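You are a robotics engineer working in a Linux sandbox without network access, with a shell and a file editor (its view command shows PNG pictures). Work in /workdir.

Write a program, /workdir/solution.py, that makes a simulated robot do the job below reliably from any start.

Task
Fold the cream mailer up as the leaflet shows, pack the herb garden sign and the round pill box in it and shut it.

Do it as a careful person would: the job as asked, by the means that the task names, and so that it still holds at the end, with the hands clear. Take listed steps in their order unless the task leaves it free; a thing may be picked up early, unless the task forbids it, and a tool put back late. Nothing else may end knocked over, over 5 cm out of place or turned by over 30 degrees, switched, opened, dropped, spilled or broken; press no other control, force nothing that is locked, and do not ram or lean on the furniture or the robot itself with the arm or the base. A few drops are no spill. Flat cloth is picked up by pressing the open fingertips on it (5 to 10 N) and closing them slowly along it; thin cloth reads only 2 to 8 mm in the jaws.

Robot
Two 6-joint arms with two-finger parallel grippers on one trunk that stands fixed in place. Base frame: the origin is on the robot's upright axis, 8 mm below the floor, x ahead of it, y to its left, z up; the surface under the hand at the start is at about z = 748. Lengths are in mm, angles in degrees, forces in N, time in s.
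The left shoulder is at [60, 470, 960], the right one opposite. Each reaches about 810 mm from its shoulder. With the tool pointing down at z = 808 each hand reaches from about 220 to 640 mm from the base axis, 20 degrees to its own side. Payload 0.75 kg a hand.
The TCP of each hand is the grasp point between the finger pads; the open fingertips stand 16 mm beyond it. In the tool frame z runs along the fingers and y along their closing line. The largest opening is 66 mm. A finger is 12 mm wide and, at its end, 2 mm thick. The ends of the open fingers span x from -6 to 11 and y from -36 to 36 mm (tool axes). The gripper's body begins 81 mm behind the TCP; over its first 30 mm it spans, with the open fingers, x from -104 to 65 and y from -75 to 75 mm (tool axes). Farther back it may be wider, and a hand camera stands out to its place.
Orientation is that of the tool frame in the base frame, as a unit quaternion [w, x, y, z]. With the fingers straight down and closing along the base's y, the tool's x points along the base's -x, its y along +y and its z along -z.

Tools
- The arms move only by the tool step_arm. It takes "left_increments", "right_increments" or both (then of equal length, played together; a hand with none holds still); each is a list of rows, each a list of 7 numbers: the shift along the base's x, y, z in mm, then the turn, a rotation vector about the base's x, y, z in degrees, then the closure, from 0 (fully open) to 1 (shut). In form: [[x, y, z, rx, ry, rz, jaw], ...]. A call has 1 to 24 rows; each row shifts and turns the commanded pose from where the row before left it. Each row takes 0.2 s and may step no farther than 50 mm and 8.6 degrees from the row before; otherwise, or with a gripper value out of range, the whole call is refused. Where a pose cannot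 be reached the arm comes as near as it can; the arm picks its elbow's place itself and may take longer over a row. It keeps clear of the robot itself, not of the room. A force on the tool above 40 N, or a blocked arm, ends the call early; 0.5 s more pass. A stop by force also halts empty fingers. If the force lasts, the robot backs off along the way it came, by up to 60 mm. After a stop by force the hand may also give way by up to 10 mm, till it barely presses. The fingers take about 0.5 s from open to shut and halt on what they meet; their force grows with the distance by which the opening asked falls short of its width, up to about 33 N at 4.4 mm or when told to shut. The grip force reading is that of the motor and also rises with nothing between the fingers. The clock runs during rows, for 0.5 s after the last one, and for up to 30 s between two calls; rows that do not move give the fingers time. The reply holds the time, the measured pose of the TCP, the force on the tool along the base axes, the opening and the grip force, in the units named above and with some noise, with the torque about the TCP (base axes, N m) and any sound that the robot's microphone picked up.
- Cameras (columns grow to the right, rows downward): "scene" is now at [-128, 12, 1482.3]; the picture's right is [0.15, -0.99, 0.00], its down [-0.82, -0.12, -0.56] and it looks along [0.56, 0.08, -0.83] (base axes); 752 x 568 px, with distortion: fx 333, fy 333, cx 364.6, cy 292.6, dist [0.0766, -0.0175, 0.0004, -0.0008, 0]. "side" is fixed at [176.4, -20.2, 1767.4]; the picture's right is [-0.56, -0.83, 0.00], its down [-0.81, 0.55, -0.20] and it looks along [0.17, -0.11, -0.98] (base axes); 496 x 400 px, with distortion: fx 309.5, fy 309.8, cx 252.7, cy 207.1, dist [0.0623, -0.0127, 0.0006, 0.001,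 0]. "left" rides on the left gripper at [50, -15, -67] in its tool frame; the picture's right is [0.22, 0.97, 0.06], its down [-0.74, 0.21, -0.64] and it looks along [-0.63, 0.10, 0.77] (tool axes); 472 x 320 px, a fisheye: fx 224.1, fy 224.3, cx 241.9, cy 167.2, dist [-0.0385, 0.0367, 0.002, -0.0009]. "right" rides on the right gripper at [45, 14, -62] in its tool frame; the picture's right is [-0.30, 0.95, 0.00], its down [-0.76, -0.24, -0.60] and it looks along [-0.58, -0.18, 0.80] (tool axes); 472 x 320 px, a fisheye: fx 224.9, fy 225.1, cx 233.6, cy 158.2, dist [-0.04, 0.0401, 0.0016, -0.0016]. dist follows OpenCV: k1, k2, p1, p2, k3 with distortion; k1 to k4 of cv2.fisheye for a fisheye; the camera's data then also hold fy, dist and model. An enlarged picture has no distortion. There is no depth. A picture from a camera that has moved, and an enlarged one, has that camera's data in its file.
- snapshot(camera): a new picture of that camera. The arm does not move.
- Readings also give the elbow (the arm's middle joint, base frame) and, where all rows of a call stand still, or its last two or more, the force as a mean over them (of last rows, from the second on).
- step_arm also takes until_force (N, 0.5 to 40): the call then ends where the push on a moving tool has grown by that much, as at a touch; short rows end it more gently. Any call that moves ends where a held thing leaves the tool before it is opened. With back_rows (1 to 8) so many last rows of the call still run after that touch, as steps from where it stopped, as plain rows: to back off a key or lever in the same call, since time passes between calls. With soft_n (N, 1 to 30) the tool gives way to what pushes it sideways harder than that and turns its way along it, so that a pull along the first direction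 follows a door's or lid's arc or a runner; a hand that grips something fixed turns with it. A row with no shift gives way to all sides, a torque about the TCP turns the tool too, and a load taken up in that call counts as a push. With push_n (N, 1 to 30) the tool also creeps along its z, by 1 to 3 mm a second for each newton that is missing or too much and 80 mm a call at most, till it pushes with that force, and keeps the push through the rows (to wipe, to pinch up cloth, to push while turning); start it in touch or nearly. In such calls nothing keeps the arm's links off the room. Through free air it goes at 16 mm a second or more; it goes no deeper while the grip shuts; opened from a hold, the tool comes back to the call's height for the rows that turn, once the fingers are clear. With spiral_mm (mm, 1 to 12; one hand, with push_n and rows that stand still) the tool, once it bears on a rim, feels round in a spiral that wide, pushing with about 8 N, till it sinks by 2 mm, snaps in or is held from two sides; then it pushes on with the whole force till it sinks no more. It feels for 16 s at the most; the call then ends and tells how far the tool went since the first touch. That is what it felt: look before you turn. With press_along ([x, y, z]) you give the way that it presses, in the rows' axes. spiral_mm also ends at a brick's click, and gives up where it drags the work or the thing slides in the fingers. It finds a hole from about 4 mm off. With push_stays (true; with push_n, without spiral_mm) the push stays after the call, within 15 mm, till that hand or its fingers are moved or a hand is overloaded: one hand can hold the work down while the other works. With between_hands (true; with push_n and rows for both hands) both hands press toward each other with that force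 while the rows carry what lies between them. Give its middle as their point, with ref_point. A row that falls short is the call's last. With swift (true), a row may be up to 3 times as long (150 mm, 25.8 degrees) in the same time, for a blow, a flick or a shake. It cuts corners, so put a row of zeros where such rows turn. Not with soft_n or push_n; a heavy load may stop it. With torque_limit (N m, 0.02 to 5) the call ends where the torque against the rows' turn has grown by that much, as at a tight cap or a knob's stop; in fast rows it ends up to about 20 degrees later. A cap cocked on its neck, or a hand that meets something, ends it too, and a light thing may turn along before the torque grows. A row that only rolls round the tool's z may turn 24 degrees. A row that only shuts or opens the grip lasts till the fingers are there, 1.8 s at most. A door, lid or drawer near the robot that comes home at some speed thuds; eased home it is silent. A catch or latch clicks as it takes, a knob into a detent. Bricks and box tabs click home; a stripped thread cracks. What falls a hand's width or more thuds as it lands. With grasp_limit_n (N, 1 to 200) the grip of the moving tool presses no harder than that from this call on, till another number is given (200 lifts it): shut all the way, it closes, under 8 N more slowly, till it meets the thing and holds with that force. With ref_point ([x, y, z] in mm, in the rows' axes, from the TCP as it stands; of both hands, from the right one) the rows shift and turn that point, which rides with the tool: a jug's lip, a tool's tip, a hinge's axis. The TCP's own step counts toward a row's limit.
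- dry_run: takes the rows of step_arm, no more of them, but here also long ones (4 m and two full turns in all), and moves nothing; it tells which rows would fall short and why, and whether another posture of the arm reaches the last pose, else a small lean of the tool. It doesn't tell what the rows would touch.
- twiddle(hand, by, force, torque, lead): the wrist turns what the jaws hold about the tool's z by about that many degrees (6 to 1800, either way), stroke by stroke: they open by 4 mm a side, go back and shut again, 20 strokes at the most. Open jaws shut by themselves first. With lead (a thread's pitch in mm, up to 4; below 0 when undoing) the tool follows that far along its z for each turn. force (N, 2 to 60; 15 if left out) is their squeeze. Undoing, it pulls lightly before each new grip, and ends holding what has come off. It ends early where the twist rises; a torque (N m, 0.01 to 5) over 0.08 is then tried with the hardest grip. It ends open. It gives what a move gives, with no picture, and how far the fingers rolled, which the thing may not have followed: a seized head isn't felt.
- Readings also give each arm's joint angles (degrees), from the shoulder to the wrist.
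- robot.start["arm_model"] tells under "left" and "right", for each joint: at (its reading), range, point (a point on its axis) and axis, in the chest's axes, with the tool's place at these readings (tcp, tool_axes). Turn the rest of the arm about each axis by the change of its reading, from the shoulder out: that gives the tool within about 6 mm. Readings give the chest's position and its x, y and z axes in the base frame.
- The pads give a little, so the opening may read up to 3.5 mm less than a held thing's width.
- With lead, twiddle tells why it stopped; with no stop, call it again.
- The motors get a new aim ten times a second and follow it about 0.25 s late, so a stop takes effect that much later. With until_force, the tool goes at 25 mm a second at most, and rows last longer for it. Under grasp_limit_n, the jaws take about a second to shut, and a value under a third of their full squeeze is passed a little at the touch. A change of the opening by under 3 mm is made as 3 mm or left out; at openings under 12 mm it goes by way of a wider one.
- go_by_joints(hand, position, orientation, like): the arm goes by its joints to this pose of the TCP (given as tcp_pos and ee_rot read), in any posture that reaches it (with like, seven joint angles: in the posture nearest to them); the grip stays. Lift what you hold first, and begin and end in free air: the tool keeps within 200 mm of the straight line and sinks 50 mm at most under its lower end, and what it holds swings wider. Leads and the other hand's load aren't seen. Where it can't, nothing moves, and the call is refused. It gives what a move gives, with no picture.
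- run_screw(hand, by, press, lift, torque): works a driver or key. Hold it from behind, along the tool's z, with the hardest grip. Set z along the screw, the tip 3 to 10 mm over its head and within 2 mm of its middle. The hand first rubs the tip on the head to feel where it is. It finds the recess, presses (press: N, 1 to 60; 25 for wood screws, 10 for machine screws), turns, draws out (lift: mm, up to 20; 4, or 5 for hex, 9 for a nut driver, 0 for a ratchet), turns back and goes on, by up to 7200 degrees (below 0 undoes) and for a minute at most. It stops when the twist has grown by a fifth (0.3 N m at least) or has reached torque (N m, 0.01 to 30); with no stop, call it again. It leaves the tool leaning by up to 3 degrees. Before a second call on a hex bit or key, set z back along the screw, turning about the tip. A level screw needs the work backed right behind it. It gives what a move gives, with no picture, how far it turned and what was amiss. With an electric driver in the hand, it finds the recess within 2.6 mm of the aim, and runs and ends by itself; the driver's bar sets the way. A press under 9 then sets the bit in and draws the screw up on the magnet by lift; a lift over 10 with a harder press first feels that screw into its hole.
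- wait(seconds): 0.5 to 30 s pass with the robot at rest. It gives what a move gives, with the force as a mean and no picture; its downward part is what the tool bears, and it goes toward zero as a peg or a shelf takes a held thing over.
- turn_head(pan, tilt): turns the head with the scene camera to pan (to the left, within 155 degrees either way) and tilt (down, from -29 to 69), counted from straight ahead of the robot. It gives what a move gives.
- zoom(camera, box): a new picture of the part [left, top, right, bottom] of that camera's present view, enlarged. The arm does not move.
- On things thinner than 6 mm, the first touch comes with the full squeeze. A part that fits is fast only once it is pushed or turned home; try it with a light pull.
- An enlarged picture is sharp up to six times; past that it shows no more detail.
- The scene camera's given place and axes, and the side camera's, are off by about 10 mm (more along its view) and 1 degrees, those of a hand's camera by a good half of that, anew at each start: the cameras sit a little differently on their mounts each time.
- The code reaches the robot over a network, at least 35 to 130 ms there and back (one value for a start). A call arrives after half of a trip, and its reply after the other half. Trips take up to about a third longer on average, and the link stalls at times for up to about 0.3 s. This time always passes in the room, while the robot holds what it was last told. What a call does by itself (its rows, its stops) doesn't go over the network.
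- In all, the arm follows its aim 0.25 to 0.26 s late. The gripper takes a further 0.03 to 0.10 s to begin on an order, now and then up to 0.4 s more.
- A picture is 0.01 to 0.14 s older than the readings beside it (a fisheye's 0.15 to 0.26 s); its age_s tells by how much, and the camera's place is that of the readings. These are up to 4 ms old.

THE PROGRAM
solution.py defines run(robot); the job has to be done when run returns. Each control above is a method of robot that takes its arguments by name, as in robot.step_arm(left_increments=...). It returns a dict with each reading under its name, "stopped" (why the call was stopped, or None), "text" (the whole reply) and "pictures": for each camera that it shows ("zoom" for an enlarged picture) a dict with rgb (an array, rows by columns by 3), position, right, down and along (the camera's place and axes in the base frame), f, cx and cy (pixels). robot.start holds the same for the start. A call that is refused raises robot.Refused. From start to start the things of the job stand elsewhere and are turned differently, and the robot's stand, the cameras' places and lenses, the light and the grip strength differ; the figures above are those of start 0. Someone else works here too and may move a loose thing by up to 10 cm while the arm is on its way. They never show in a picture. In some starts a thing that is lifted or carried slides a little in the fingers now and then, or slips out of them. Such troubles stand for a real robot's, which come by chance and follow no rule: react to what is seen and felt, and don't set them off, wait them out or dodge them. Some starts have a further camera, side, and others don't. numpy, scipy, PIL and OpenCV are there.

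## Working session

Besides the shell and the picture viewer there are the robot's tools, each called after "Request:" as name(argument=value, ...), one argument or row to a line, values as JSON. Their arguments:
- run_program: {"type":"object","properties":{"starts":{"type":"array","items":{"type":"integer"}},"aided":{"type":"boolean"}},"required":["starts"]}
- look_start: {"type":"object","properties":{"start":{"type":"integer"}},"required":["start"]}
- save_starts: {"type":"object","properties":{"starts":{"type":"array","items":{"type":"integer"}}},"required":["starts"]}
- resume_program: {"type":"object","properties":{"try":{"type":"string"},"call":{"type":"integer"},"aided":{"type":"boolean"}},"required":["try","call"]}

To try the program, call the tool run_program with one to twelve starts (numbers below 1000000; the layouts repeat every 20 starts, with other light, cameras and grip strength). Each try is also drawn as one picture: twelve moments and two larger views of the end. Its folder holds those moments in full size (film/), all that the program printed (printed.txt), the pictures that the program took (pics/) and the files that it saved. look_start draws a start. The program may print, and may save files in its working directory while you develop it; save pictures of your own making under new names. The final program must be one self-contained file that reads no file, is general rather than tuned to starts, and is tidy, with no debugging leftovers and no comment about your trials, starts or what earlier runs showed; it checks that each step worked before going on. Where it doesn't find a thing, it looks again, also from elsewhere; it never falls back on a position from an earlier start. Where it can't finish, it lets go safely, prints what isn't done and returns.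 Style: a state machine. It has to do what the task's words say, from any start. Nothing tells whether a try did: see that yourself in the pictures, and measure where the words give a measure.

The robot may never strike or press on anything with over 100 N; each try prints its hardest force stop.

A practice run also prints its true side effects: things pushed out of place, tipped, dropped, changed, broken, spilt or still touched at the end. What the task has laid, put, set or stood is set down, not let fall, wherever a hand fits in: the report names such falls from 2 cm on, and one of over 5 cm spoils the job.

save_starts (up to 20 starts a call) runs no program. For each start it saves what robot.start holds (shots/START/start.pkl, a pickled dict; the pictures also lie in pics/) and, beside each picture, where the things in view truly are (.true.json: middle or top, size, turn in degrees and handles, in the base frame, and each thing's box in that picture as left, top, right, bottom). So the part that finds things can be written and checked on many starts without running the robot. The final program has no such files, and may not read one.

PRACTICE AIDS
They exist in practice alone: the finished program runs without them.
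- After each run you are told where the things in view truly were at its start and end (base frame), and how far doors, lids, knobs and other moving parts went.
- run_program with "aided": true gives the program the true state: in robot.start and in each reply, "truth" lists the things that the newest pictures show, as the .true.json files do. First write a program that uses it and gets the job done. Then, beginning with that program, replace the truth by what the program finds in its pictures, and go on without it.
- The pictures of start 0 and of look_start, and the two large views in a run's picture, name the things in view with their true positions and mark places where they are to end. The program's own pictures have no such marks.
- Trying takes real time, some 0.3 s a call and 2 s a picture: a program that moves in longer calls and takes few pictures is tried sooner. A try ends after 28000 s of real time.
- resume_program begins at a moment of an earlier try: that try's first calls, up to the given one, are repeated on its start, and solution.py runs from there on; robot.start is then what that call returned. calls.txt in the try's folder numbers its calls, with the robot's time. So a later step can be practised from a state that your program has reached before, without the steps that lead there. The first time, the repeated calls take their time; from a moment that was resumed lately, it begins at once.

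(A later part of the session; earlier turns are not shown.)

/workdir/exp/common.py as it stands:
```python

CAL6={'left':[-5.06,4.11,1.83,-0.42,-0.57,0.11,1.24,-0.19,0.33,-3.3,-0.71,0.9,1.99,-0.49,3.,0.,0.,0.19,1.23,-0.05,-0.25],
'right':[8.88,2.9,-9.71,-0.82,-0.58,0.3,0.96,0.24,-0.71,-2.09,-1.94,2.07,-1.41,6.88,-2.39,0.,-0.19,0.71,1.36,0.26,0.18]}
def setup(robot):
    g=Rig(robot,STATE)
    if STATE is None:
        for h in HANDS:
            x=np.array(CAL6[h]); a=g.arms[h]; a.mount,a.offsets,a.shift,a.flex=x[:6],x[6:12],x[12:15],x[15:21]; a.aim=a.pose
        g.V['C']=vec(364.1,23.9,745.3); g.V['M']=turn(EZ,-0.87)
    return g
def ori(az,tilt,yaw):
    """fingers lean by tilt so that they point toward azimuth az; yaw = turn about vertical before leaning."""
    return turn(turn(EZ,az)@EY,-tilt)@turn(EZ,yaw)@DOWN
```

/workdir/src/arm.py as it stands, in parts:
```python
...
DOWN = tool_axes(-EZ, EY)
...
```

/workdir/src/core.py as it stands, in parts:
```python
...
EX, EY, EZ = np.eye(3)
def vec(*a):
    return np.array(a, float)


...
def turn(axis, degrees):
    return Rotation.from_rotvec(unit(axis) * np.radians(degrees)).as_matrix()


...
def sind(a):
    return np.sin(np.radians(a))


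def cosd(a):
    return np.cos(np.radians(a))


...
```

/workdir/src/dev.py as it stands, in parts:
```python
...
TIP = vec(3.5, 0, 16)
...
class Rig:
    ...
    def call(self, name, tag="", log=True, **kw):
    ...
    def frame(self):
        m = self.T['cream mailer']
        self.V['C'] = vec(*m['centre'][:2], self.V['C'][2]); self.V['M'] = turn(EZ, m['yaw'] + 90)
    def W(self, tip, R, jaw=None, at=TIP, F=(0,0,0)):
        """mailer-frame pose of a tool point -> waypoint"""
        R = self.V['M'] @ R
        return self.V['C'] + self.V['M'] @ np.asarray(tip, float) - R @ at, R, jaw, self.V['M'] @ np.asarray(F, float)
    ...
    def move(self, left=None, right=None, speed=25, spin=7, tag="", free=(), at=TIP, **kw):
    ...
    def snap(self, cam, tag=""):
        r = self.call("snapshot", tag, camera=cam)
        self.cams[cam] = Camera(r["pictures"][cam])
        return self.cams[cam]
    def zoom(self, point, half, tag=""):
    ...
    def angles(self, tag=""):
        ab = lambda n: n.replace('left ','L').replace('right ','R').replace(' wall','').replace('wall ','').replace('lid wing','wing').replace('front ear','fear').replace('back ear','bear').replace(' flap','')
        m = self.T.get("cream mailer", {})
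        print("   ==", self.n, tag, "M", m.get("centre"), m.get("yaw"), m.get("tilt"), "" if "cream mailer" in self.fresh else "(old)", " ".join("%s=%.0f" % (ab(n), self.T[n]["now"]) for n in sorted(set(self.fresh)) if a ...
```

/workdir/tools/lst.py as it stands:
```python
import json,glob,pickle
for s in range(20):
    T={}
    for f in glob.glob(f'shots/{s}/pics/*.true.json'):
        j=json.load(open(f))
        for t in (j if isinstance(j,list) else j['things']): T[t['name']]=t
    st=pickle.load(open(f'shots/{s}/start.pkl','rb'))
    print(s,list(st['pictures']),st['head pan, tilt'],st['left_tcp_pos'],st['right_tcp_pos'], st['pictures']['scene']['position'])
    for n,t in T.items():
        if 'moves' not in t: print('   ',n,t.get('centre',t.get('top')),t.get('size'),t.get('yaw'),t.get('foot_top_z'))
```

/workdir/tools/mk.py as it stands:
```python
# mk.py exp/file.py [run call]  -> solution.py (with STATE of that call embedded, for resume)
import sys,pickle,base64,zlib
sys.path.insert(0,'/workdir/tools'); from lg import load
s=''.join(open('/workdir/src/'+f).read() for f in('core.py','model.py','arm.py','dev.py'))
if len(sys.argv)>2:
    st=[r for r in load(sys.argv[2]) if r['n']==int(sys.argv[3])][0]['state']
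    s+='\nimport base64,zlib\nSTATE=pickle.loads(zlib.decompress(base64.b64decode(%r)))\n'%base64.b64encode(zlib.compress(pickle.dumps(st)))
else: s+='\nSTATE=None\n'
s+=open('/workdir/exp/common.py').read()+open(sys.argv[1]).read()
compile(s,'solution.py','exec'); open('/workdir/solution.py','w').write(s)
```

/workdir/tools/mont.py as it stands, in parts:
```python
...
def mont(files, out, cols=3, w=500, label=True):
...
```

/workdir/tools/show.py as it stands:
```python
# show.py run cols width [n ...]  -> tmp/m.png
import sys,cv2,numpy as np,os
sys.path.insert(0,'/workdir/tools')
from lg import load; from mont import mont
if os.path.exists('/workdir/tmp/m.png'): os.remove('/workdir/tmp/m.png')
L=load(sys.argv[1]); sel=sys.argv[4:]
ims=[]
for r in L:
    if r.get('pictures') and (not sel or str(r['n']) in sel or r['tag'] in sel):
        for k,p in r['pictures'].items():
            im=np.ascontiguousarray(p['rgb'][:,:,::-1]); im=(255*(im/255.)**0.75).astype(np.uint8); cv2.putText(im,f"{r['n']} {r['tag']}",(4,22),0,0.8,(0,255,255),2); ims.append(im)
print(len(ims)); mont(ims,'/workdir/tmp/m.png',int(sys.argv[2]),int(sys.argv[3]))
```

View /workdir/start0/pics/000_scene.png

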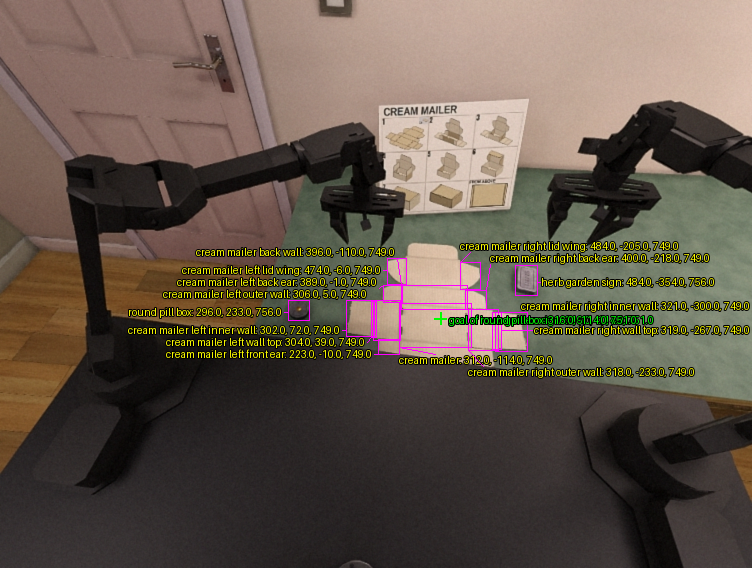

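```bash
cd /workdir && python3 tools/lst.py; ls shots/6 shots/6/pics runs/008_start6 runs/008_start6/film; cat tools/mont.py tools/lg.py; ls tmp
```

```text
0 ['scene', 'right', 'left', 'side'] [8.6, 55.7] [344.9, 75.5, 996.4] [369.9, -309.4, 1039.3] [-128.    12.  1482.3]
    cream mailer [312.0, -114.0, 749.0] [176.0, 108.0, 3.0] -87.0 [748.0, 751.0]
    herb garden sign [484.0, -354.0, 756.0] [84.0, 48.0, 17.0] -8.0 [748.0, 765.0]
    cream mailer inside [316.0, -114.0, 751.0] [132.0, 81.0] -87.0 None
    round pill box [296.0, 233.0, 756.0] [52.0, 52.0, 16.0] -1.0 [748.0, 764.0]
1 ['scene', 'right', 'left', 'side'] [5.8, 61.6] [382.3, 279.3, 989.0] [286.7, -16.7, 1035.8] [-135.5    7.2 1474.4]
    cream mailer [327.0, 98.0, 747.0] [176.0, 108.0, 3.0] -82.0 [746.0, 749.0]
    herb garden sign [393.0, -237.0, 754.0] [78.0, 45.0, 15.0] 133.0 [746.0, 761.0]
    cream mailer inside [331.0, 99.0, 749.0] [132.0, 81.0] -82.0 None
    round pill box [349.0, 385.0, 754.0] [48.0, 48.0, 17.0] -35.0 [746.0, 763.0]
2 ['scene', 'right', 'left', 'side'] [1.7, 67.3] [344.6, 76.2, 1006.7] [409.0, -239.1, 993.9] [-143.4    1.9 1467.7]
    cream mailer [334.0, -67.0, 738.0] [176.0, 108.0, 3.0] -89.0 [737.0, 740.0]
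    herb garden sign [341.0, 222.0, 745.0] [75.0, 43.0, 16.0] 158.0 [737.0, 753.0]
    cream mailer inside [338.0, -67.0, 740.0] [132.0, 81.0] -89.0 None
    round pill box [309.0, -355.0, 745.0] [53.0, 53.0, 17.0] -82.0 [737.0, 754.0]
3 ['scene', 'right', 'left', 'side'] [-10.1, 43.9] [424.8, 291.6, 1033.2] [331.3, -120.3, 997.1] [-115.4  -16.2 1500.1]
    cream mailer [374.0, 68.0, 744.0] [176.0, 108.0, 3.0] -78.0 [742.0, 745.0]
    herb garden sign [464.0, -240.0, 751.0] [82.0, 47.0, 17.0] -119.0 [742.0, 759.0]
    cream mailer inside [378.0, 69.0, 745.0] [132.0, 81.0] -78.0 None
    round pill box [532.0, 322.0, 751.0] [52.0, 52.0, 18.0] 115.0 [742.0, 760.0]
4 ['scene', 'right', 'left', 'side'] [-4.2, 52.2] [339.8, 96.5, 1014.8] [359.2, -213.1, 1002.7] [-118.7   -6.4 1481.6]
    cream mailer [295.0, -36.0, 746.0] [176.0, 108.0, 3.0] -76.0 [745.0, 748.0]
    herb garden sign [317.0, -338.0, 753.0] [78.0, 45.0, 17.0] -151.0 [745.0, 762.0]
    cream mailer inside [299.0, -35.0, 748.0] [132.0, 81.0] -76.0 None
    round pill box [447.0, 217.0, 753.0] [53.0, 53.0, 16.0] 14.0 [745.0, 761.0]
5 ['scene', 'right', 'left', 'side'] [12.3, 67.7] [353.4, 222.9, 1034.8] [284.4, -43.6, 1050.7] [-145.4   13.4 1467.3]
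    cream mailer [348.0, 54.0, 742.0] [176.0, 108.0, 3.0] -86.0 [741.0, 744.0]
    herb garden sign [432.0, -274.0, 748.0] [77.0, 45.0, 15.0] 37.0 [741.0, 756.0]
    cream mailer inside [352.0, 54.0, 744.0] [132.0, 81.0] -86.0 None
    round pill box [316.0, 391.0, 750.0] [49.0, 49.0, 18.0] 17.0 [741.0, 759.0]
6 ['scene', 'right', 'left', 'side'] [-3.5, 57.0] [380.4, 170.5, 975.1] [269.0, -104.8, 1067.1] [-128.9   -4.8 1480.5]
    cream mailer [364.0, 24.0, 747.0] [176.0, 108.0, 3.0] -91.0 [745.0, 748.0]
    herb garden sign [541.0, -395.0, 753.0] [79.0, 46.0, 17.0] -17.0 [745.0, 762.0]
    cream mailer inside [368.0, 24.0, 748.0] [132.0, 81.0] -91.0 None
    round pill box [308.0, 338.0, 753.0] [49.0, 49.0, 16.0] 50.0 [745.0, 761.0]
7 ['scene', 'right', 'left', 'side'] [1.6, 68.8] [288.8, -7.2, 1043.6] [380.6, -362.4, 1003.8] [-145.6    1.8 1466.1]
    cream mailer [231.0, -102.0, 739.0] [176.0, 108.0, 3.0] -90.0 [737.0, 740.0]
    herb garden sign [241.0, -360.0, 745.0] [78.0, 45.0, 16.0] 136.0 [738.0, 753.0]
    cream mailer inside [235.0, -102.0, 740.0] [132.0, 81.0] -90.0 None
    round pill box [318.0, 206.0, 746.0] [50.0, 50.0, 16.0] 26.0 [737.0, 754.0]
8 ['scene', 'right', 'left', 'side'] [-1.2, 65.6] [416.9, 261.5, 970.7] [283.5, -50.5, 1061.1] [-140.8   -1.5 1469.6]
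    cream mailer [330.0, 90.0, 740.0] [176.0, 108.0, 3.0] -78.0 [738.0, 741.0]
    herb garden sign [333.0, -326.0, 747.0] [84.0, 49.0, 17.0] -92.0 [739.0, 755.0]
    cream mailer inside [334.0, 91.0, 741.0] [132.0, 81.0] -78.0 None
    round pill box [467.0, 314.0, 747.0] [50.0, 50.0, 16.0] 60.0 [738.0, 755.0]
9 ['scene', 'right', 'left', 'side'] [-6.7, 64.0] [351.7, -7.4, 950.4] [379.9, -354.9, 1055.0] [-139.    -8.  1471.5]
    cream mailer [368.0, -142.0, 751.0] [176.0, 108.0, 3.0] -110.0 [750.0, 753.0]
    herb garden sign [341.0, -405.0, 758.0] [80.0, 46.0, 16.0] -99.0 [750.0, 766.0]
    cream mailer inside [371.0, -143.0, 753.0] [132.0, 81.0] -110.0 None
    round pill box [490.0, 153.0, 759.0] [52.0, 52.0, 17.0] -146.0 [750.0, 767.0]
10 ['scene', 'right', 'left', 'side'] [7.7, 54.4] [343.8, 81.3, 1014.6] [351.1, -226.3, 1066.6] [-124.8   11.1 1482.2]
    cream mailer [336.0, -87.0, 735.0] [176.0, 108.0, 3.0] -89.0 [733.0, 736.0]
    herb garden sign [434.0, -348.0, 742.0] [76.0, 44.0, 17.0] 14.0 [733.0, 750.0]
    cream mailer inside [340.0, -87.0, 736.0] [132.0, 81.0] -89.0 None
    round pill box [302.0, 262.0, 742.0] [54.0, 54.0, 17.0] -135.0 [733.0, 750.0]
11 ['scene', 'right', 'left', 'side'] [-14.0, 54.7] [350.1, 37.1, 1023.0] [330.5, -316.5, 1075.7] [-128.3  -19.7 1483.7]
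    cream mailer [382.0, -139.0, 750.0] [176.0, 108.0, 3.0] -119.0 [749.0, 752.0]
    herb garden sign [352.0, -384.0, 756.0] [82.0, 47.0, 15.0] -61.0 [749.0, 764.0]
    cream mailer inside [385.0, -141.0, 752.0] [132.0, 81.0] -119.0 None
    round pill box [359.0, 175.0, 758.0] [51.0, 51.0, 19.0] -25.0 [749.0, 768.0]
12 ['scene', 'right', 'left', 'side'] [-17.4, 59.2] [334.8, 114.4, 1016.8] [368.9, -196.2, 1029.2] [-135.2  -22.6 1477.5]
    cream mailer [308.0, -34.0, 735.0] [176.0, 108.0, 3.0] -93.0 [734.0, 737.0]
    herb garden sign [308.0, -362.0, 741.0] [79.0, 45.0, 16.0] -67.0 [734.0, 749.0]
    cream mailer inside [312.0, -35.0, 737.0] [132.0, 81.0] -93.0 None
    round pill box [340.0, 257.0, 742.0] [49.0, 49.0, 17.0] 104.0 [734.0, 750.0]
13 ['scene', 'right', 'left', 'side'] [-5.7, 58.6] [410.7, 275.1, 959.0] [402.8, -100.0, 956.4] [-131.3   -7.5 1478.4]
    cream mailer [275.0, 88.0, 733.0] [176.0, 108.0, 3.0] -101.0 [732.0, 735.0]
    herb garden sign [244.0, -260.0, 739.0] [75.0, 43.0, 16.0] -37.0 [732.0, 747.0]
    cream mailer inside [278.0, 87.0, 735.0] [132.0, 81.0] -101.0 None
    round pill box [378.0, 342.0, 740.0] [50.0, 50.0, 17.0] 65.0 [732.0, 748.0]
14 ['scene', 'right', 'left', 'side'] [17.6, 68.8] [373.2, 319.5, 1047.0] [286.8, -17.3, 1047.8] [-148.5   18.6 1466.1]
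    cream mailer [339.0, 142.0, 734.0] [176.0, 108.0, 3.0] -93.0 [732.0, 735.0]
    herb garden sign [334.0, -219.0, 740.0] [81.0, 47.0, 15.0] -175.0 [732.0, 748.0]
    cream mailer inside [343.0, 142.0, 735.0] [132.0, 81.0] -93.0 None
    round pill box [245.0, 439.0, 741.0] [49.0, 49.0, 16.0] 33.0 [732.0, 749.0]
15 ['scene', 'right', 'left', 'side'] [4.5, 52.6] [311.9, 168.3, 1047.6] [279.2, -72.0, 1065.5] [-123.6    6.6 1486.6]
    cream mailer [312.0, 28.0, 737.0] [176.0, 108.0, 3.0] -125.0 [736.0, 739.0]
    herb garden sign [345.0, -277.0, 743.0] [84.0, 48.0, 15.0] -70.0 [736.0, 751.0]
    cream mailer inside [315.0, 26.0, 739.0] [132.0, 81.0] -125.0 None
    round pill box [307.0, 318.0, 744.0] [48.0, 48.0, 16.0] -139.0 [736.0, 752.0]
16 ['scene', 'right', 'left', 'side'] [2.7, 51.7] [325.6, 136.5, 1002.8] [327.4, -131.6, 1018.1] [-122.4    3.9 1488. ]
    cream mailer [374.0, 13.0, 750.0] [176.0, 108.0, 3.0] -116.0 [749.0, 752.0]
    herb garden sign [459.0, -272.0, 757.0] [84.0, 49.0, 16.0] -152.0 [749.0, 765.0]
    cream mailer inside [377.0, 11.0, 752.0] [132.0, 81.0] -116.0 None
    round pill box [418.0, 285.0, 758.0] [47.0, 47.0, 18.0] 3.0 [749.0, 767.0]
17 ['scene', 'right', 'left', 'side'] [-9.6, 51.7] [334.2, 112.0, 973.3] [399.6, -289.7, 1070.5] [-123.5  -14.  1488. ]
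    cream mailer [383.0, -79.0, 746.0] [176.0, 108.0, 3.0] -110.0 [745.0, 748.0]
    herb garden sign [389.0, 247.0, 753.0] [80.0, 46.0, 17.0] 40.0 [745.0, 761.0]
    cream mailer inside [387.0, -80.0, 748.0] [132.0, 81.0] -110.0 None
    round pill box [481.0, -340.0, 753.0] [52.0, 52.0, 17.0] -87.0 [745.0, 762.0]
18 ['scene', 'right', 'left', 'side'] [9.3, 66.3] [362.3, 310.7, 1052.2] [287.7, -2.3, 1059.1] [-142.8   10.6 1468.7]
    cream mailer [324.0, 131.0, 735.0] [176.0, 108.0, 3.0] -40.0 [733.0, 736.0]
    herb garden sign [312.0, -209.0, 742.0] [74.0, 43.0, 17.0] 13.0 [733.0, 750.0]
    cream mailer inside [326.0, 134.0, 736.0] [132.0, 81.0] -40.0 None
    round pill box [326.0, 382.0, 742.0] [55.0, 55.0, 18.0] -167.0 [733.0, 751.0]
19 ['scene', 'right', 'left', 'side'] [-22.1, 66.4] [287.3, 23.2, 1034.3] [428.3, -385.2, 964.3] [-146.9  -24.4 1468.6]
    cream mailer [261.0, -113.0, 732.0] [176.0, 108.0, 3.0] -94.0 [731.0, 734.0]
    herb garden sign [289.0, -440.0, 738.0] [82.0, 47.0, 16.0] 104.0 [731.0, 746.0]
    cream mailer inside [265.0, -113.0, 734.0] [132.0, 81.0] -94.0 None
    round pill box [362.0, 179.0, 739.0] [51.0, 51.0, 16.0] -169.0 [731.0, 747.0]
runs/008_start6:
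calls.txt
film
film.png
log.pkl
out.txt
pics
printed.txt
solution.py

runs/008_start6/film:
00_0s.png
01_0s.png
02_6s.png
03_6s.png
04_12s.png
05_12s.png
06_19s.png
07_19s.png
08_25s.png
09_25s.png
10_28s.png
11_28s.png

shots/6:
pics
start.pkl

shots/6/pics:
000_left.json
000_left.png
000_left.true.json
000_right.json
000_right.png
000_right.true.json
000_scene.json
000_scene.png
000_scene.true.json
000_side.json
000_side.png
000_side.true.json
import sys, cv2, numpy as np
def mont(files, out, cols=3, w=500, label=True):
    ims=[]
    for f in files:
        im=cv2.imread(f) if isinstance(f,str) else f
        h=int(im.shape[0]*w/im.shape[1]); im=cv2.resize(im,(w,h),interpolation=cv2.INTER_AREA if w<im.shape[1] else cv2.INTER_CUBIC)
        if label and isinstance(f,str): cv2.putText(im,f.split('/')[-1][:-4],(4,14),0,0.5,(0,255,255),1)
        ims.append(im)
    H=max(i.shape[0] for i in ims)
    ims=[np.pad(i,((0,H-i.shape[0]),(0,0),(0,0))) for i in ims]
    while len(ims)%cols: ims.append(np.zeros_like(ims[0]))
    cv2.imwrite(out,np.vstack([np.hstack(ims[i:i+cols]) for i in range(0,len(ims),cols)]))
if __name__=='__main__':
    mont(sys.argv[4:],sys.argv[1],int(sys.argv[2]),int(sys.argv[3]))
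import pickle,glob
def load(run):
    d=glob.glob(f'/workdir/runs/{int(run):03d}_*')[0] if str(run).isdigit() else f'/workdir/runs/{run}'
    out=[]
    with open(d+'/log.pkl','rb') as f:
        while True:
            try: out.append(pickle.load(f))
            except EOFError: break
    return out
cal.pkl
fit.py
fit2.py
fit3.py
g.py
g2.py
m.png
m2.png
pnp.py
```

```bash
cd /workdir && cat runs/009_start6/out.txt | head -30; python3 - <<'E'
import cv2
a=cv2.imread('/workdir/shots/6/pics/000_scene.png'); b=cv2.imread('/workdir/shots/6/pics/000_side.png')
import sys; sys.path.insert(0,'tools'); from mont import mont
mont([a,b],'tmp/m.png',2,700)
E
```

```text
1 go l tip [ 24.5  70.9 148.8] miss [-0.5  0.9 -1.2  0.1  0.   0.3] F [-2.5  1.4  0.5] w 0.0
1 go r tip [-94.9 -46.5 161. ] miss [-1.  -1.5 -0.3  0.3 -0.1 -0.2] F [0.2 0.9 1.9] w 66.0
   !! 2 go None ["right hand out of reach, approached as far as the arm can: row 9 (row 9: the arm would meet the robot's body; short by 4.0 mm and 0.0 degrees)"]
2 go l tip [23.9 71.9 18.1] miss [-1.1  1.8 -1.9  0.   0.3  0.3] F [-1.7  1.4  1.2] w 0.0
2 go r tip [-94.2 -45.6  34.3] miss [-0.3 -0.7  3.   0.3 -0.2 -0.4] F [0.4 1.3 1.3] w 66.0
3 press l tip [28.5 66.6  6.2] miss [ 3.5 -3.3  1.1  0.1 -0.6  0.4] F [-4.1  3.1 21.9] w 0.0
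   !! 4 down None ["right hand out of reach, approached as far as the arm can: row 1 (row 1: the arm would meet the robot's body; short by 8.0 mm and 0.0 degrees)"]
4 down r tip [-125.5  -46.5   21.5] miss [-2.6 -1.4 19.6  0.2  0.  -0.2] F [-1.1 -1.1  1. ] w 66.0
   !! 5 push None ["right hand out of reach, approached as far as the arm can: row 1 (row 1: the arm would meet the robot's body; short by 5.0 mm and 0.0 degrees)"]
5 push r tip [-125.5  -46.5   21.5] miss [-10.6  -1.3  19.6   0.2   0.   -0.2] F [-0.5 -0.1  1.6] w 66.0
6 lift r tip [-109.9  -49.9   26. ] miss [-4.  -4.2 -8.6 -0.6  1.1 -0.4] F [-0.7 -0.1 -2.3] w 66.0
   == 7 lift M [366.0, 21.0, 747.0] -91.0 0  
8 away r tip [-139.1  -46.2   26.5] miss [-8.2 -0.4 -8.  -0.7  0.6 -0.8] F [ 3.2  4.  -2.2] w 65.5
   == 9 away M [366.0, 21.0, 747.0] -91.0 0  
   !! 10 push None ["right hand out of reach, approached as far as the arm can: row 1 (row 1: the arm would meet the robot's body; short by 4.0 mm and 0.0 degrees)"]
10 push r tip [-139.2  -45.7   26.5] miss [-24.    0.4  24.4  -0.6   0.3  -0.9] F [3.1 1.  2.9] w 65.4
   !! 11 lift None ["right hand out of reach, approached as far as the arm can: row 1 (row 1: the arm would meet the robot's body; short by 9.0 mm and 0.0 degrees)"]
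11 lift r tip [-138.5  -45.1   24.9] miss [-32.5   1.1  -9.6  -0.7   0.1  -0.9] F [ 1.8 -0.1  3.9] w 65.4
   !! 12 fold None ["right hand out of reach, approached as far as the arm can: row 1 (row 1: the arm would meet the robot's body; short by 5.0 mm and 0.0 degrees)"]
12 fold r tip [-137.9  -45.5   23.7] miss [-47.6   0.8 -10.5  -0.9   0.3  -0.8] F [ 0.4 -1.   3.4] w 65.5
   == 13 fold M [366.0, 21.0, 747.0] -91.0 0  
14 away r tip [-117.   -47.2   29.1] miss [-1.9 -1.6 -5.  -0.5  0.3 -0.8] F [-0.7 -2.2 -0.9] w 66.0
   == 15 away M [366.0, 21.0, 747.0] -91.0 0  
16 fold r tip [-78.5 -49.   27.1] miss [-3.5 -3.5 -7.  -0.3  0.8 -0.4] F [-1.1 -3.5 -0.6] w 66.0
   == 17 fold M [366.0, 21.0, 747.0] -91.0 0  
18 away r tip [-117.8  -47.5   26.9] miss [-2.7 -2.  -7.2 -0.4  0.5 -0.5] F [ 2.3  3.7 -0.4] w 66.0
   == 19 away M [366.0, 21.0, 747.0] -91.0 0  
20 fold r tip [-58.5 -48.7  27.1] miss [-3.4 -3.  -7.1 -0.4  0.8 -0.5] F [-2.5 -3.6  0.8] w 66.0
   == 21 fold M [366.0, 21.0, 747.0] -91.0 0  
22 away r tip [-117.5  -47.5   25.8] miss [-2.4 -2.  -8.4 -0.5  0.5 -0.5] F [ 0.9  2.7 -2. ] w 66.0
```

View /workdir/tmp/m.png

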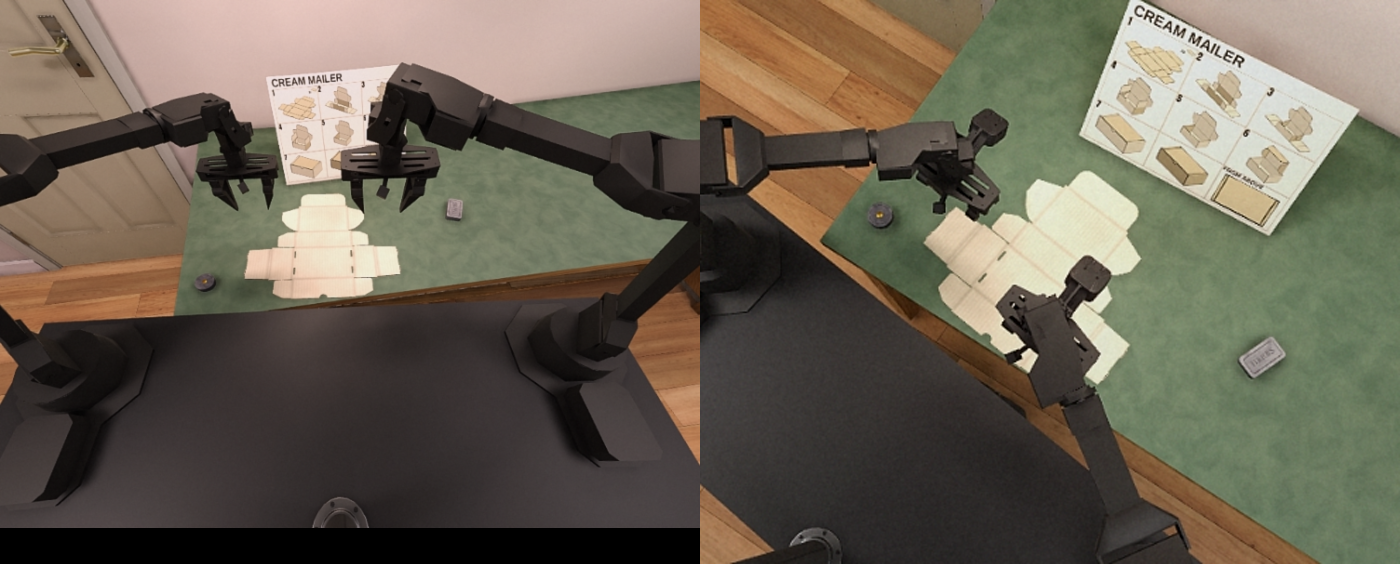

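```bash
cd /workdir && cat > exp/e7.py <<'E'

def run(robot):
    g=setup(robot); W=g.W
    RL=ori(-90,30,-90); RR=ori(90,30,90); lo=TIP+vec(0,33,0)
    g.move(left=[W([25,60,150],RL,1)],right=[W([25,-60,150],RR,1)],tag='go')
    g.move(left=[W([25,60,20],RL,1)],right=[W([25,-60,20],RR,1)],free=True,tag='go',speed=15)
    g.move(left=[W([25,60,5],RL,1),W([25,60,5],RL,1,F=(0,0,-5))],right=[W([25,-60,5],RR,1),W([25,-60,5],RR,1,F=(0,0,-5))],tag='press',speed=4)
    g.move(left=[W([60,60,5],RL,1,F=(1.5,0,-5))],right=[W([60,-60,5],RR,1,F=(1.5,0,-5))],tag='drag',speed=5)
    g.move(left=[W([60,60,5],RL,1),W([60,60,30],RL,1)],right=[W([60,-60,5],RR,1),W([60,-60,30],RR,1)],tag='up',speed=8)
    g.zoom([0,0,0],200,'dragged'); g.frame()
    RL=ori(-90,35,-90)
    RR=turn(EY,-14)@turn(EX,15)@turn(EZ,90)@DOWN
    g.move(left=[W([25,70,40],RL,1)],right=[W([-125,-45,60],RR,0,lo)],tag='go')
    g.move(left=[W([25,70,20],RL,1)],right=[W([-125,-45,20],RR,0,lo)],free=True,tag='go',speed=15,at=lo)
    g.move(left=[W([25,70,5],RL,1),W([25,70,5],RL,1,F=(0,0,-16))],tag='press',speed=4)
    g.move(right=[W([-123,-45,2],RR,0,lo)],tag='down',speed=5,at=lo)
    g.move(right=[W([-115,-45,2],RR,0,lo),W([-115,-45,2],RR,0,lo,F=(4,0,0))],tag='push',speed=3,at=lo)
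    arc=lambda a,r=61:vec(-54-r*cosd(a),-45,2+r*sind(a))
    g.move(right=[W(arc(a),RR,0,lo,F=(3.5*cosd(a)+sind(a),0,cosd(a)-3*sind(a))) for a in (8,16,24,32)],tag='lift',speed=10,at=lo)
    g.zoom([-60,0,20],80,'lift')
    for x,z in ((-95,30),(-80,30),(-65,34),(-50,34),(-35,34),(-15,25)):
        g.move(right=[W([x,-45,z],RR,0,lo)],tag='fold',speed=6,at=lo)
        g.zoom([-60,0,20],80,'fold')
        g.move(right=[W([-120,-45,z if x>-70 else 10],RR,0,lo)],tag='away',speed=10,at=lo)
        g.zoom([-60,0,20],80,'away')
    g.call('wait',seconds=20)
    g.zoom([-60,0,20],80,'later')
E
python3 tools/mk.py exp/e7.py
```

```text
(no output)
```

Request:
run_program(
  starts=[6],
  aided=true,
)

```text
start 6: the program ran to its end; ended at 73 s after 39 calls; force stops 0; side effects: om is still touched; picture: runs/010_start6/film.png
truly, at the start (base frame, mm): cream mailer middle [364.0, 24.0, 747.0], turned -91.0 degrees; herb garden sign middle [541.0, -395.0, 753.0], turned -17.0 degrees; cream mailer inside top [368.0, 24.0, 748.0], turned -91.0 degrees; round pill box middle [308.0, 338.0, 753.0], turned 50.0 degrees; cream mailer left wall top middle [366.0, 177.0, 747.0], turned to 0.0 degrees (shut 90.0, open 0.0); cream mailer left outer wall middle [366.0, 143.0, 747.0], turned to -0.0 degrees (shut 90.0, open 0.0); cream mailer left inner wall middle [367.0, 210.0, 747.0], turned to 0.0 degrees (shut 90.0, open 0.0); cream mailer left back ear middle [449.0, 131.0, 747.0], turned to 0.0 degrees (shut 90.0, open 0.0); cream mailer left front ear middle [283.0, 134.0, 747.0], turned to -0.0 degrees (shut 90.0, open 0.0); cream mailer left lid wing middle [533.0, 121.0, 747.0], turned to 0.0 degrees (shut 90.0, open 0.0); cream mailer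 back wall middle [449.0, 23.0, 747.0], turned to -0.0 degrees (shut 90.0, open 0.0); cream mailer front wall middle [280.0, 25.0, 747.0], turned to 0.0 degrees (shut 90.0, open 0.0); cream mailer lid middle [532.0, 21.0, 747.0], turned to -0.0 degrees (shut 90.0, open 0.0); cream mailer right front ear middle [279.0, -84.0, 747.0], turned to -0.0 degrees (shut 90.0, open 0.0); cream mailer right outer wall middle [362.0, -95.0, 747.0], turned to -0.0 degrees (shut 90.0, open 0.0); cream mailer right wall top middle [362.0, -129.0, 747.0], turned to 0.0 degrees (shut 90.0, open 0.0)
truly, at the end (base frame, mm): cream mailer middle [396.0, 26.0, 747.0], turned -91.0 degrees; herb garden sign middle [541.0, -395.0, 753.0], turned -17.0 degrees; cream mailer inside top [400.0, 26.0, 748.0], turned -91.0 degrees; round pill box middle [308.0, 338.0, 753.0], turned 50.0 degrees; cream mailer left outer wall middle [397.0, 145.0, 747.0], turned to 0.0 degrees (shut 90.0, open 0.0); cream mailer front wall middle [312.0, 27.0, 747.0], turned to 1.0 degrees (shut 90.0, open 0.0); cream mailer left back ear middle [480.0, 134.0, 747.0], turned to 0.0 degrees (shut 90.0, open 0.0); cream mailer right front ear middle [312.0, -82.0, 747.0], turned to 0.0 degrees (shut 90.0, open 0.0); cream mailer left wall top middle [398.0, 179.0, 747.0], turned to -0.0 degrees (shut 90.0, open 0.0); cream mailer back wall middle [481.0, 25.0, 747.0], turned to 0.0 degrees (shut 90.0, open 0.0); cream mailer left inner wall middle [398.0, 212.0, 747.0], turned to -0.0 degrees (shut 90.0, open 0.0); cream mailer left front ear middle [314.0, 135.0, 747.0], turned to 0.0 degrees (shut 90.0, open 0.0); cream mailer right outer wall middle [395.0, -93.0, 747.0], turned to -0.0 degrees (shut 90.0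, open 0.0); cream mailer left lid wing middle [565.0, 123.0, 747.0], turned to 0.0 degrees (shut 90.0, open 0.0); cream mailer right wall top middle [394.0, -127.0, 747.0], turned to -0.0 degrees (shut 90.0, open 0.0); cream mailer lid middle [563.0, 24.0, 747.0], turned to -0.0 degrees (shut 90.0, open 0.0)
truly, parts that move: cream mailer left wall top turns from 90 (shut) to 0 (open) degrees: 0 at the start, 0 to 0 on the way, -0 at the end; cream mailer left outer wall turns from 90 (shut) to 0 (open) degrees: -0 at the start, -0 to 0.1 on the way, 0 at the end; cream mailer left inner wall turns from 90 (shut) to 0 (open) degrees: 0 at the start, 0 to 0 on the way, -0 at the end; cream mailer left back ear turns from 90 (shut) to 0 (open) degrees: 0 at the start, 0 to 0 on the way, 0 at the end; cream mailer left front ear turns from 90 (shut) to 0 (open) degrees: -0 at the start, -0 to -0 on the way, 0 at the end; cream mailer left lid wing turns from 90 (shut) to 0 (open) degrees: 0 at the start, 0 to 0 on the way, 0 at the end; cream mailer back wall turns from 90 (shut) to 0 (open) degrees: -0 at the start, -0 to -0 on the way, 0 at the end; cream mailer front wall turns from 90 (shut) to 0 (open) degrees: 0 at the start, 0 to 1 on the way, 1 at the end
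```

```bash
cd /workdir && cat runs/010*/out.txt; python3 tools/show.py 10 5 330
```

```text
1 go l tip [ 24.9  60.8 148.7] miss [-0.1  0.8 -1.3 -0.1 -0.1  0.1] F [-2.8  1.7  0.3] w 0.0
1 go r tip [ 23.7 -61.6 148.9] miss [-1.3 -1.5 -1.1  0.1  0.3 -0.3] F [-3.4 -2.5  0.5] w 0.0
2 go l tip [24.1 61.3 17.8] miss [-0.8  1.3 -2.2  0.2 -0.   0.5] F [ 0.5 -0.5  0.9] w 0.0
2 go r tip [ 25.3 -61.1  19.8] miss [ 0.3 -1.1 -0.2 -0.1  0.1 -0.5] F [0.5 1.3 1.2] w 0.0
3 press l tip [26.2 59.7  6.1] miss [ 1.3 -0.3  1.1  0.1 -0.2  0.1] F [-2.8  3.5  9.1] w 0.0
3 press r tip [ 25.8 -61.4   6.4] miss [ 0.8 -1.5  1.4 -0.1 -0.1  0.2] F [-4.  -4.4 11. ] w 0.0
4 drag l tip [59.5 60.3  5.7] miss [-0.4  0.3  0.8  0.3  0.1  0.4] F [-5.6  3.3  7.9] w 0.0
4 drag r tip [ 56.1 -56.7   7. ] miss [-3.8  3.3  1.9 -0.2 -0.2 -0.6] F [-6.9 -4.3  9.7] w 0.0
5 up l tip [60.8 61.1 28.2] miss [ 0.9  1.  -1.7  0.2  0.3 -0.3] F [ 1.8 -2.7 -2.6] w 0.0
5 up r tip [ 59.6 -60.3  25.6] miss [-0.4 -0.2 -4.4 -0.   0.4  0.3] F [-1.2  0.  -2.1] w 0.0
   == 6 dragged M [394.0, 26.0, 747.0] -92.0 0  
7 go l tip [24.5 71.9 37.5] miss [-0.4  1.9 -2.5 -0.   0.3 -0.3] F [ 2.5 -2.8 -2.5] w 0.0
7 go r tip [-95.4 -42.9  66.2] miss [-2.3  2.2 -1.8 -0.1  0.  -0.1] F [ 1.7  3.4 -1.3] w 65.5
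8 go l tip [58.6 70.8 18.4] miss [ 0.7  0.7 -1.4  0.2  0.3 -0.3] F [-1.4  2.3  1.1] w 0.0
8 go r tip [-127.4  -43.7   20.1] miss [-2.4  1.4  0.2  0.1 -0.4 -0.3] F [1.  0.1 1.7] w 65.5
9 press l tip [27.9 68.9  5.8] miss [ 2.7 -1.2  0.8 -0.5 -0.2  0.3] F [-1.  -0.1 16. ] w 0.0
10 down r tip [-124.3  -49.4    1.1] miss [-1.3 -4.1 -1.  -0.3  1.1  0.1] F [-4.4 -7.   7.1] w 65.5
11 push r tip [-112.9  -44.9    1.5] miss [ 2.1  0.1 -0.6 -0.1  0.4  0.2] F [-6.7 -3.5  3.7] w 66.0
12 lift r tip [-94.3 -48.9  31.8] miss [11.2 -4.9 -2.5  0.4  0.5  1.1] F [ 0.  -0.8 -2.8] w 65.5
   == 13 lift M [396.0, 26.0, 747.0] -91.0 0  front=1
14 fold r tip [-94.1 -45.2  29. ] miss [ 0.9 -0.5 -1.   0.1  0.2  0.4] F [-2.5 -3.6  1. ] w 65.5
   == 15 fold M [396.0, 26.0, 747.0] -91.0 0  front=1
16 away r tip [-117.3  -45.1   10.1] miss [ 2.7 -0.3  0.2  0.1  0.1  0.3] F [0.1 0.4 1.2] w 65.5
   == 17 away M [396.0, 26.0, 747.0] -91.0 0  front=1
18 fold r tip [-79.  -45.3  28.8] miss [ 0.9 -0.5 -1.1  0.3  0.3  0.4] F [-3.3 -3.8  0.7] w 65.5
   == 19 fold M [396.0, 26.0, 747.0] -91.0 0  front=1
20 away r tip [-118.4  -45.7    8.8] miss [ 1.6 -0.8 -1.2  0.   0.  -0. ] F [ 1.5  3.1 -1.3] w 65.5
   == 21 away M [396.0, 26.0, 747.0] -91.0 0  front=1
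22 fold r tip [-63.1 -45.3  32.4] miss [ 1.9 -0.5 -1.6  0.1  0.6  0.4] F [-2.1 -3.6  0.8] w 65.5
   == 23 fold M [396.0, 26.0, 747.0] -91.0 0  front=1
24 away r tip [-118.6  -44.7   32.2] miss [ 1.4  0.1 -1.9 -0.   0.   0.2] F [ 1.9  2.7 -1.2] w 65.5
   == 25 away M [396.0, 26.0, 747.0] -91.0 0  front=1
26 fold r tip [-49.2 -46.7  33.2] miss [ 0.8 -1.8 -0.8  0.1  0.4  0.3] F [-2.5 -4.   0.5] w 65.5
   == 27 fold M [396.0, 26.0, 747.0] -91.0 0  front=1
28 away r tip [-119.9  -44.9   32.7] miss [ 0.2 -0.  -1.4 -0.1  0.3  0.3] F [ 2.4  3.9 -1.5] w 65.5
   == 29 away M [396.0, 26.0, 747.0] -91.0 0  front=1
30 fold r tip [-32.8 -47.1  32.4] miss [ 2.  -2.3 -1.5  0.2  0.6  0.5] F [-3.4 -3.7  0.8] w 65.5
   == 31 fold M [396.0, 26.0, 747.0] -91.0 0  front=1
32 away r tip [-118.3  -45.9   32.2] miss [ 1.7 -1.  -1.8  0.   0.3  0.1] F [ 2.5  3.6 -0.7] w 65.5
   == 33 away M [396.0, 26.0, 747.0] -91.0 0  front=1
34 fold r tip [-13.5 -47.6  23.9] miss [ 1.6 -2.6 -1.2 -0.2  0.6  0.3] F [-2.  -3.9  0.9] w 65.5
   == 35 fold M [396.0, 26.0, 747.0] -91.0 0  front=1
36 away r tip [-118.7  -46.7   23.6] miss [ 1.3 -1.8 -1.4  0.   0.4  0.2] F [ 3.   4.2 -2. ] w 65.5
   == 37 away M [396.0, 26.0, 747.0] -91.0 0  front=1
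   == 39 later M [396.0, 26.0, 747.0] -91.0 0  front=1
15
```

View /workdir/tmp/m.png

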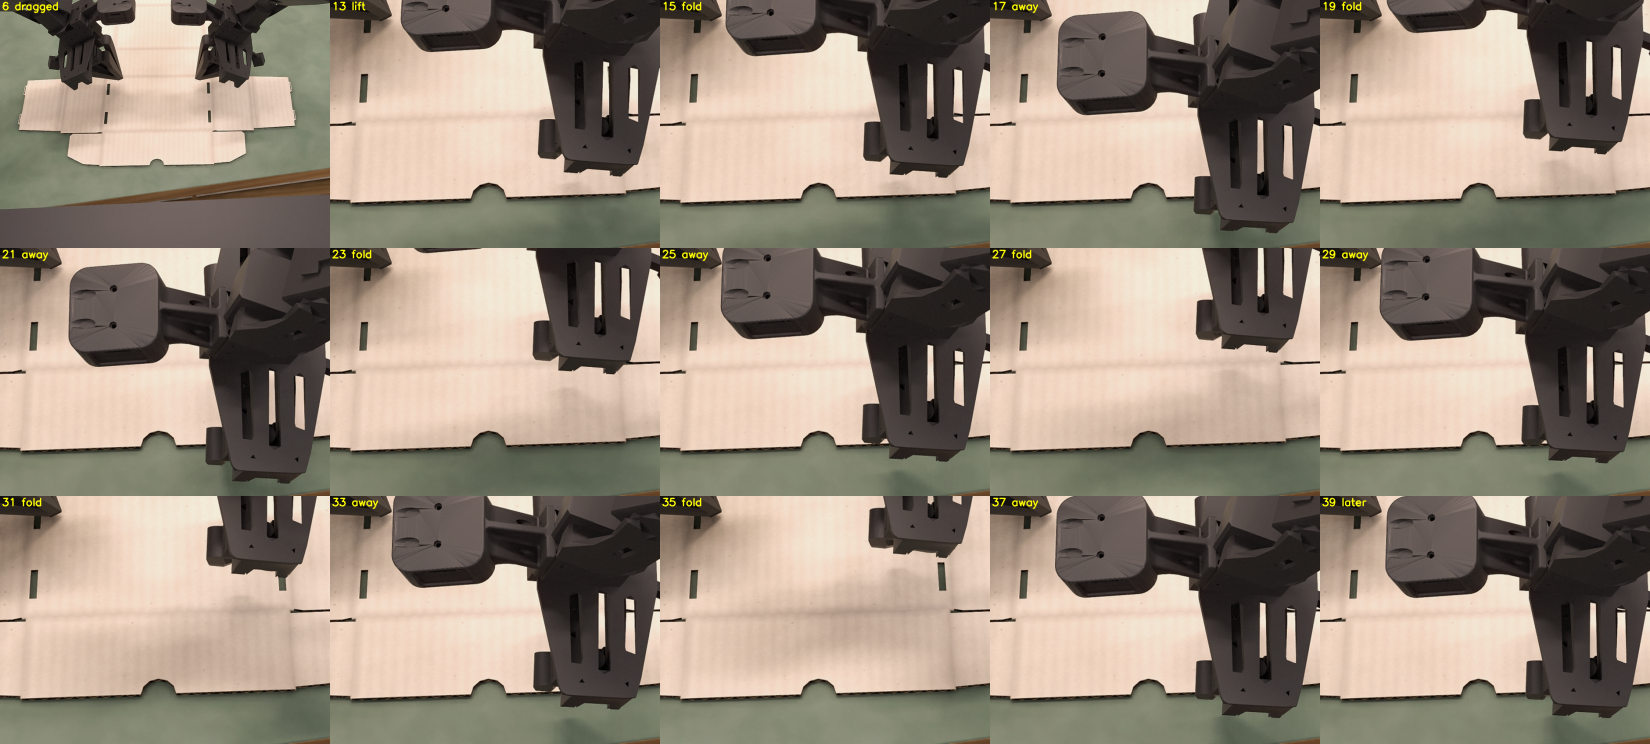

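```bash
cd /workdir && cat > exp/e8.py <<'E'

def run(robot):
    g=setup(robot); W=g.W
    lo=TIP+vec(0,33,0)
    RL=ori(-90,35,-90)
    RR=turn(EY,-14)@turn(EZ,90)@DOWN
    g.move(left=[W([25,70,5],RL,1,F=(-3,0,-18))],right=[W([-125,-55,15],RR,0,lo)],tag='press',speed=4,at=lo,free=['right'])
    g.move(right=[W([-123,-55,1],RR,0,lo)],tag='down',speed=5,at=lo)
    g.move(right=[W([-115,-55,1],RR,0,lo),W([-115,-55,1],RR,0,lo,F=(8,0,0))],tag='push',speed=3,at=lo)
    g.snap('right','push'); g.angles()
    arc=lambda a,r=61:vec(-54-r*cosd(a),-55,1+r*sind(a))
    for aa in ((5,10),(15,20),(30,40)):
        g.move(right=[W(arc(a),RR,0,lo,F=(7*cosd(a)+2*sind(a),0,2*cosd(a)-7*sind(a))) for a in aa],tag='lift',speed=10,at=lo)
        g.snap('right','lift'); g.angles()
    g.move(right=[W([-130,-55,40],RR,0,lo)],tag='away',speed=10,at=lo)
    g.snap('right','away'); g.angles()
    g.move(right=[W([-130,-55,90],RR,0,lo)],tag='away',speed=10,at=lo)
    lo=TIP+vec(0,-33,0); RR=ori(90,20,0)
    g.move(left=[W([25,70,5],RL,1,F=(0,-3,-18))],right=[W([-80,-145,90],RR,0,lo)],tag='go',at=lo)
    g.move(right=[W([-80,-145,15],RR,0,lo)],tag='go',at=lo,free=True)
    g.move(right=[W([-80,-142,1],RR,0,lo)],tag='down',speed=5,at=lo)
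    g.move(right=[W([-80,-134,1],RR,0,lo),W([-80,-134,1],RR,0,lo,F=(0,5,0))],tag='push',speed=3,at=lo)
    g.snap('right','push'); g.angles()
    arc=lambda a,r=49:vec(-80,-85-r*cosd(a),1+r*sind(a))
    for aa in ((7,14),(22,30),(40,50)):
        g.move(right=[W(arc(a),RR,0,lo,F=(0,4*cosd(a)+sind(a),cosd(a)-4*sind(a))) for a in aa],tag='lift',speed=10,at=lo)
        g.snap('right','lift'); g.angles()
    g.move(right=[W([-80,-140,20],RR,0,lo)],tag='away',at=lo,speed=8)
    g.snap('right','away'); g.angles()
E
python3 tools/mk.py exp/e8.py 10 9; head -12 runs/010*/calls.txt
```

```text
1 3.5 s step_arm
2 5.9 s step_arm
3 7.7 s step_arm
4 9.7 s step_arm
5 11.5 s step_arm
6 11.6 s zoom
7 13.5 s step_arm
8 14.7 s step_arm
9 17.3 s step_arm
10 18.7 s step_arm
11 20.3 s step_arm
12 21.7 s step_arm
```

Request:
resume_program(
  try="010_start6",
  call=9,
  aided=true,
)

```text
start 6: the program ran to its end; ended at 41 s after 26 calls; force stops 0; side effects: om is still touched; picture: runs/011_start6/film.png
truly, at the start (base frame, mm): cream mailer middle [364.0, 24.0, 747.0], turned -91.0 degrees; herb garden sign middle [541.0, -395.0, 753.0], turned -17.0 degrees; cream mailer inside top [368.0, 24.0, 748.0], turned -91.0 degrees; round pill box middle [308.0, 338.0, 753.0], turned 50.0 degrees; cream mailer left wall top middle [366.0, 177.0, 747.0], turned to 0.0 degrees (shut 90.0, open 0.0); cream mailer left outer wall middle [366.0, 143.0, 747.0], turned to -0.0 degrees (shut 90.0, open 0.0); cream mailer left inner wall middle [367.0, 210.0, 747.0], turned to 0.0 degrees (shut 90.0, open 0.0); cream mailer left back ear middle [449.0, 131.0, 747.0], turned to 0.0 degrees (shut 90.0, open 0.0); cream mailer left front ear middle [283.0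, 134.0, 747.0], turned to -0.0 degrees (shut 90.0, open 0.0); cream mailer left lid wing middle [533.0, 121.0, 747.0], turned to 0.0 degrees (shut 90.0, open 0.0); cream mailer back wall middle [449.0, 23.0, 747.0], turned to -0.0 degrees (shut 90.0, open 0.0); cream mailer front wall middle [280.0, 25.0, 747.0], turned to 0.0 degrees (shut 90.0, open 0.0); cream mailer lid middle [532.0, 21.0, 747.0], turned to -0.0 degrees (shut 90.0, open 0.0); cream mailer right front ear middle [279.0, -84.0, 747.0], turned to -0.0 degrees (shut 90.0, open 0.0); cream mailer right outer wall middle [362.0, -95.0, 747.0], turned to -0.0 degrees (shut 90.0, open 0.0); cream mailer right wall top middle [362.0, -129.0, 747.0], turned to 0.0 degrees (shut 90.0, open 0.0)
truly, at the end (base frame, mm): cream mailer middle [398.0, 26.0, 747.0], turned -90.0 degrees; herb garden sign middle [541.0, -395.0, 753.0], turned -17.0 degrees; cream mailer inside top [402.0, 26.0, 748.0], turned -90.0 degrees; round pill box middle [308.0, 338.0, 753.0], turned 50.0 degrees; cream mailer right front ear middle [314.0, -83.0, 747.0], turned to 1.8 degrees (shut 90.0, open 0.0); cream mailer left outer wall middle [397.0, 145.0, 747.0], turned to 0.0 degrees (shut 90.0, open 0.0); cream mailer left back ear middle [481.0, 135.0, 747.0], turned to 0.0 degrees (shut 90.0, open 0.0); cream mailer left wall top middle [397.0, 179.0, 747.0], turned to -0.0 degrees (shut 90.0, open 0.0); cream mailer right outer wall middle [398.0, -93.0, 747.0], turned to 0.0 degrees (shut 90.0, open 0.0); cream mailer back wall middle [482.0, 26.0, 747.0], turned to 0.0 degrees (shut 90.0, open 0.0); cream mailer right wall top middle [398.0, -127.0, 747.0], turned to 0.0 degrees (shut 90.0, open 0.0); cream mailer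 left inner wall middle [397.0, 212.0, 747.0], turned to -0.0 degrees (shut 90.0, open 0.0); cream mailer left front ear middle [314.0, 135.0, 747.0], turned to 0.0 degrees (shut 90.0, open 0.0); cream mailer front wall middle [313.0, 26.0, 747.0], turned to 0.0 degrees (shut 90.0, open 0.0); cream mailer right inner wall middle [398.0, -160.0, 747.0], turned to -0.0 degrees (shut 90.0, open 0.0); cream mailer left lid wing middle [565.0, 126.0, 747.0], turned to 0.0 degrees (shut 90.0, open 0.0)
truly, parts that move: cream mailer left wall top turns from 90 (shut) to 0 (open) degrees: 0 at the start, 0 to 0 on the way, -0 at the end; cream mailer left outer wall turns from 90 (shut) to 0 (open) degrees: -0 at the start, -0 to 0.1 on the way, 0 at the end; cream mailer left inner wall turns from 90 (shut) to 0 (open) degrees: 0 at the start, 0 to 0 on the way, -0 at the end; cream mailer left back ear turns from 90 (shut) to 0 (open) degrees: 0 at the start, 0 to 0 on the way, 0 at the end; cream mailer left front ear turns from 90 (shut) to 0 (open) degrees: -0 at the start, -0 to -0 on the way, 0 at the end; cream mailer left lid wing turns from 90 (shut) to 0 (open) degrees: 0 at the start, 0 to 0 on the way, 0 at the end; cream mailer back wall turns from 90 (shut) to 0 (open) degrees: -0 at the start, -0 to -0 on the way, 0 at the end; cream mailer front wall turns from 90 (shut) to 0 (open) degrees: 0 at the start, 0 to 1 on the way, 0 at the end
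```

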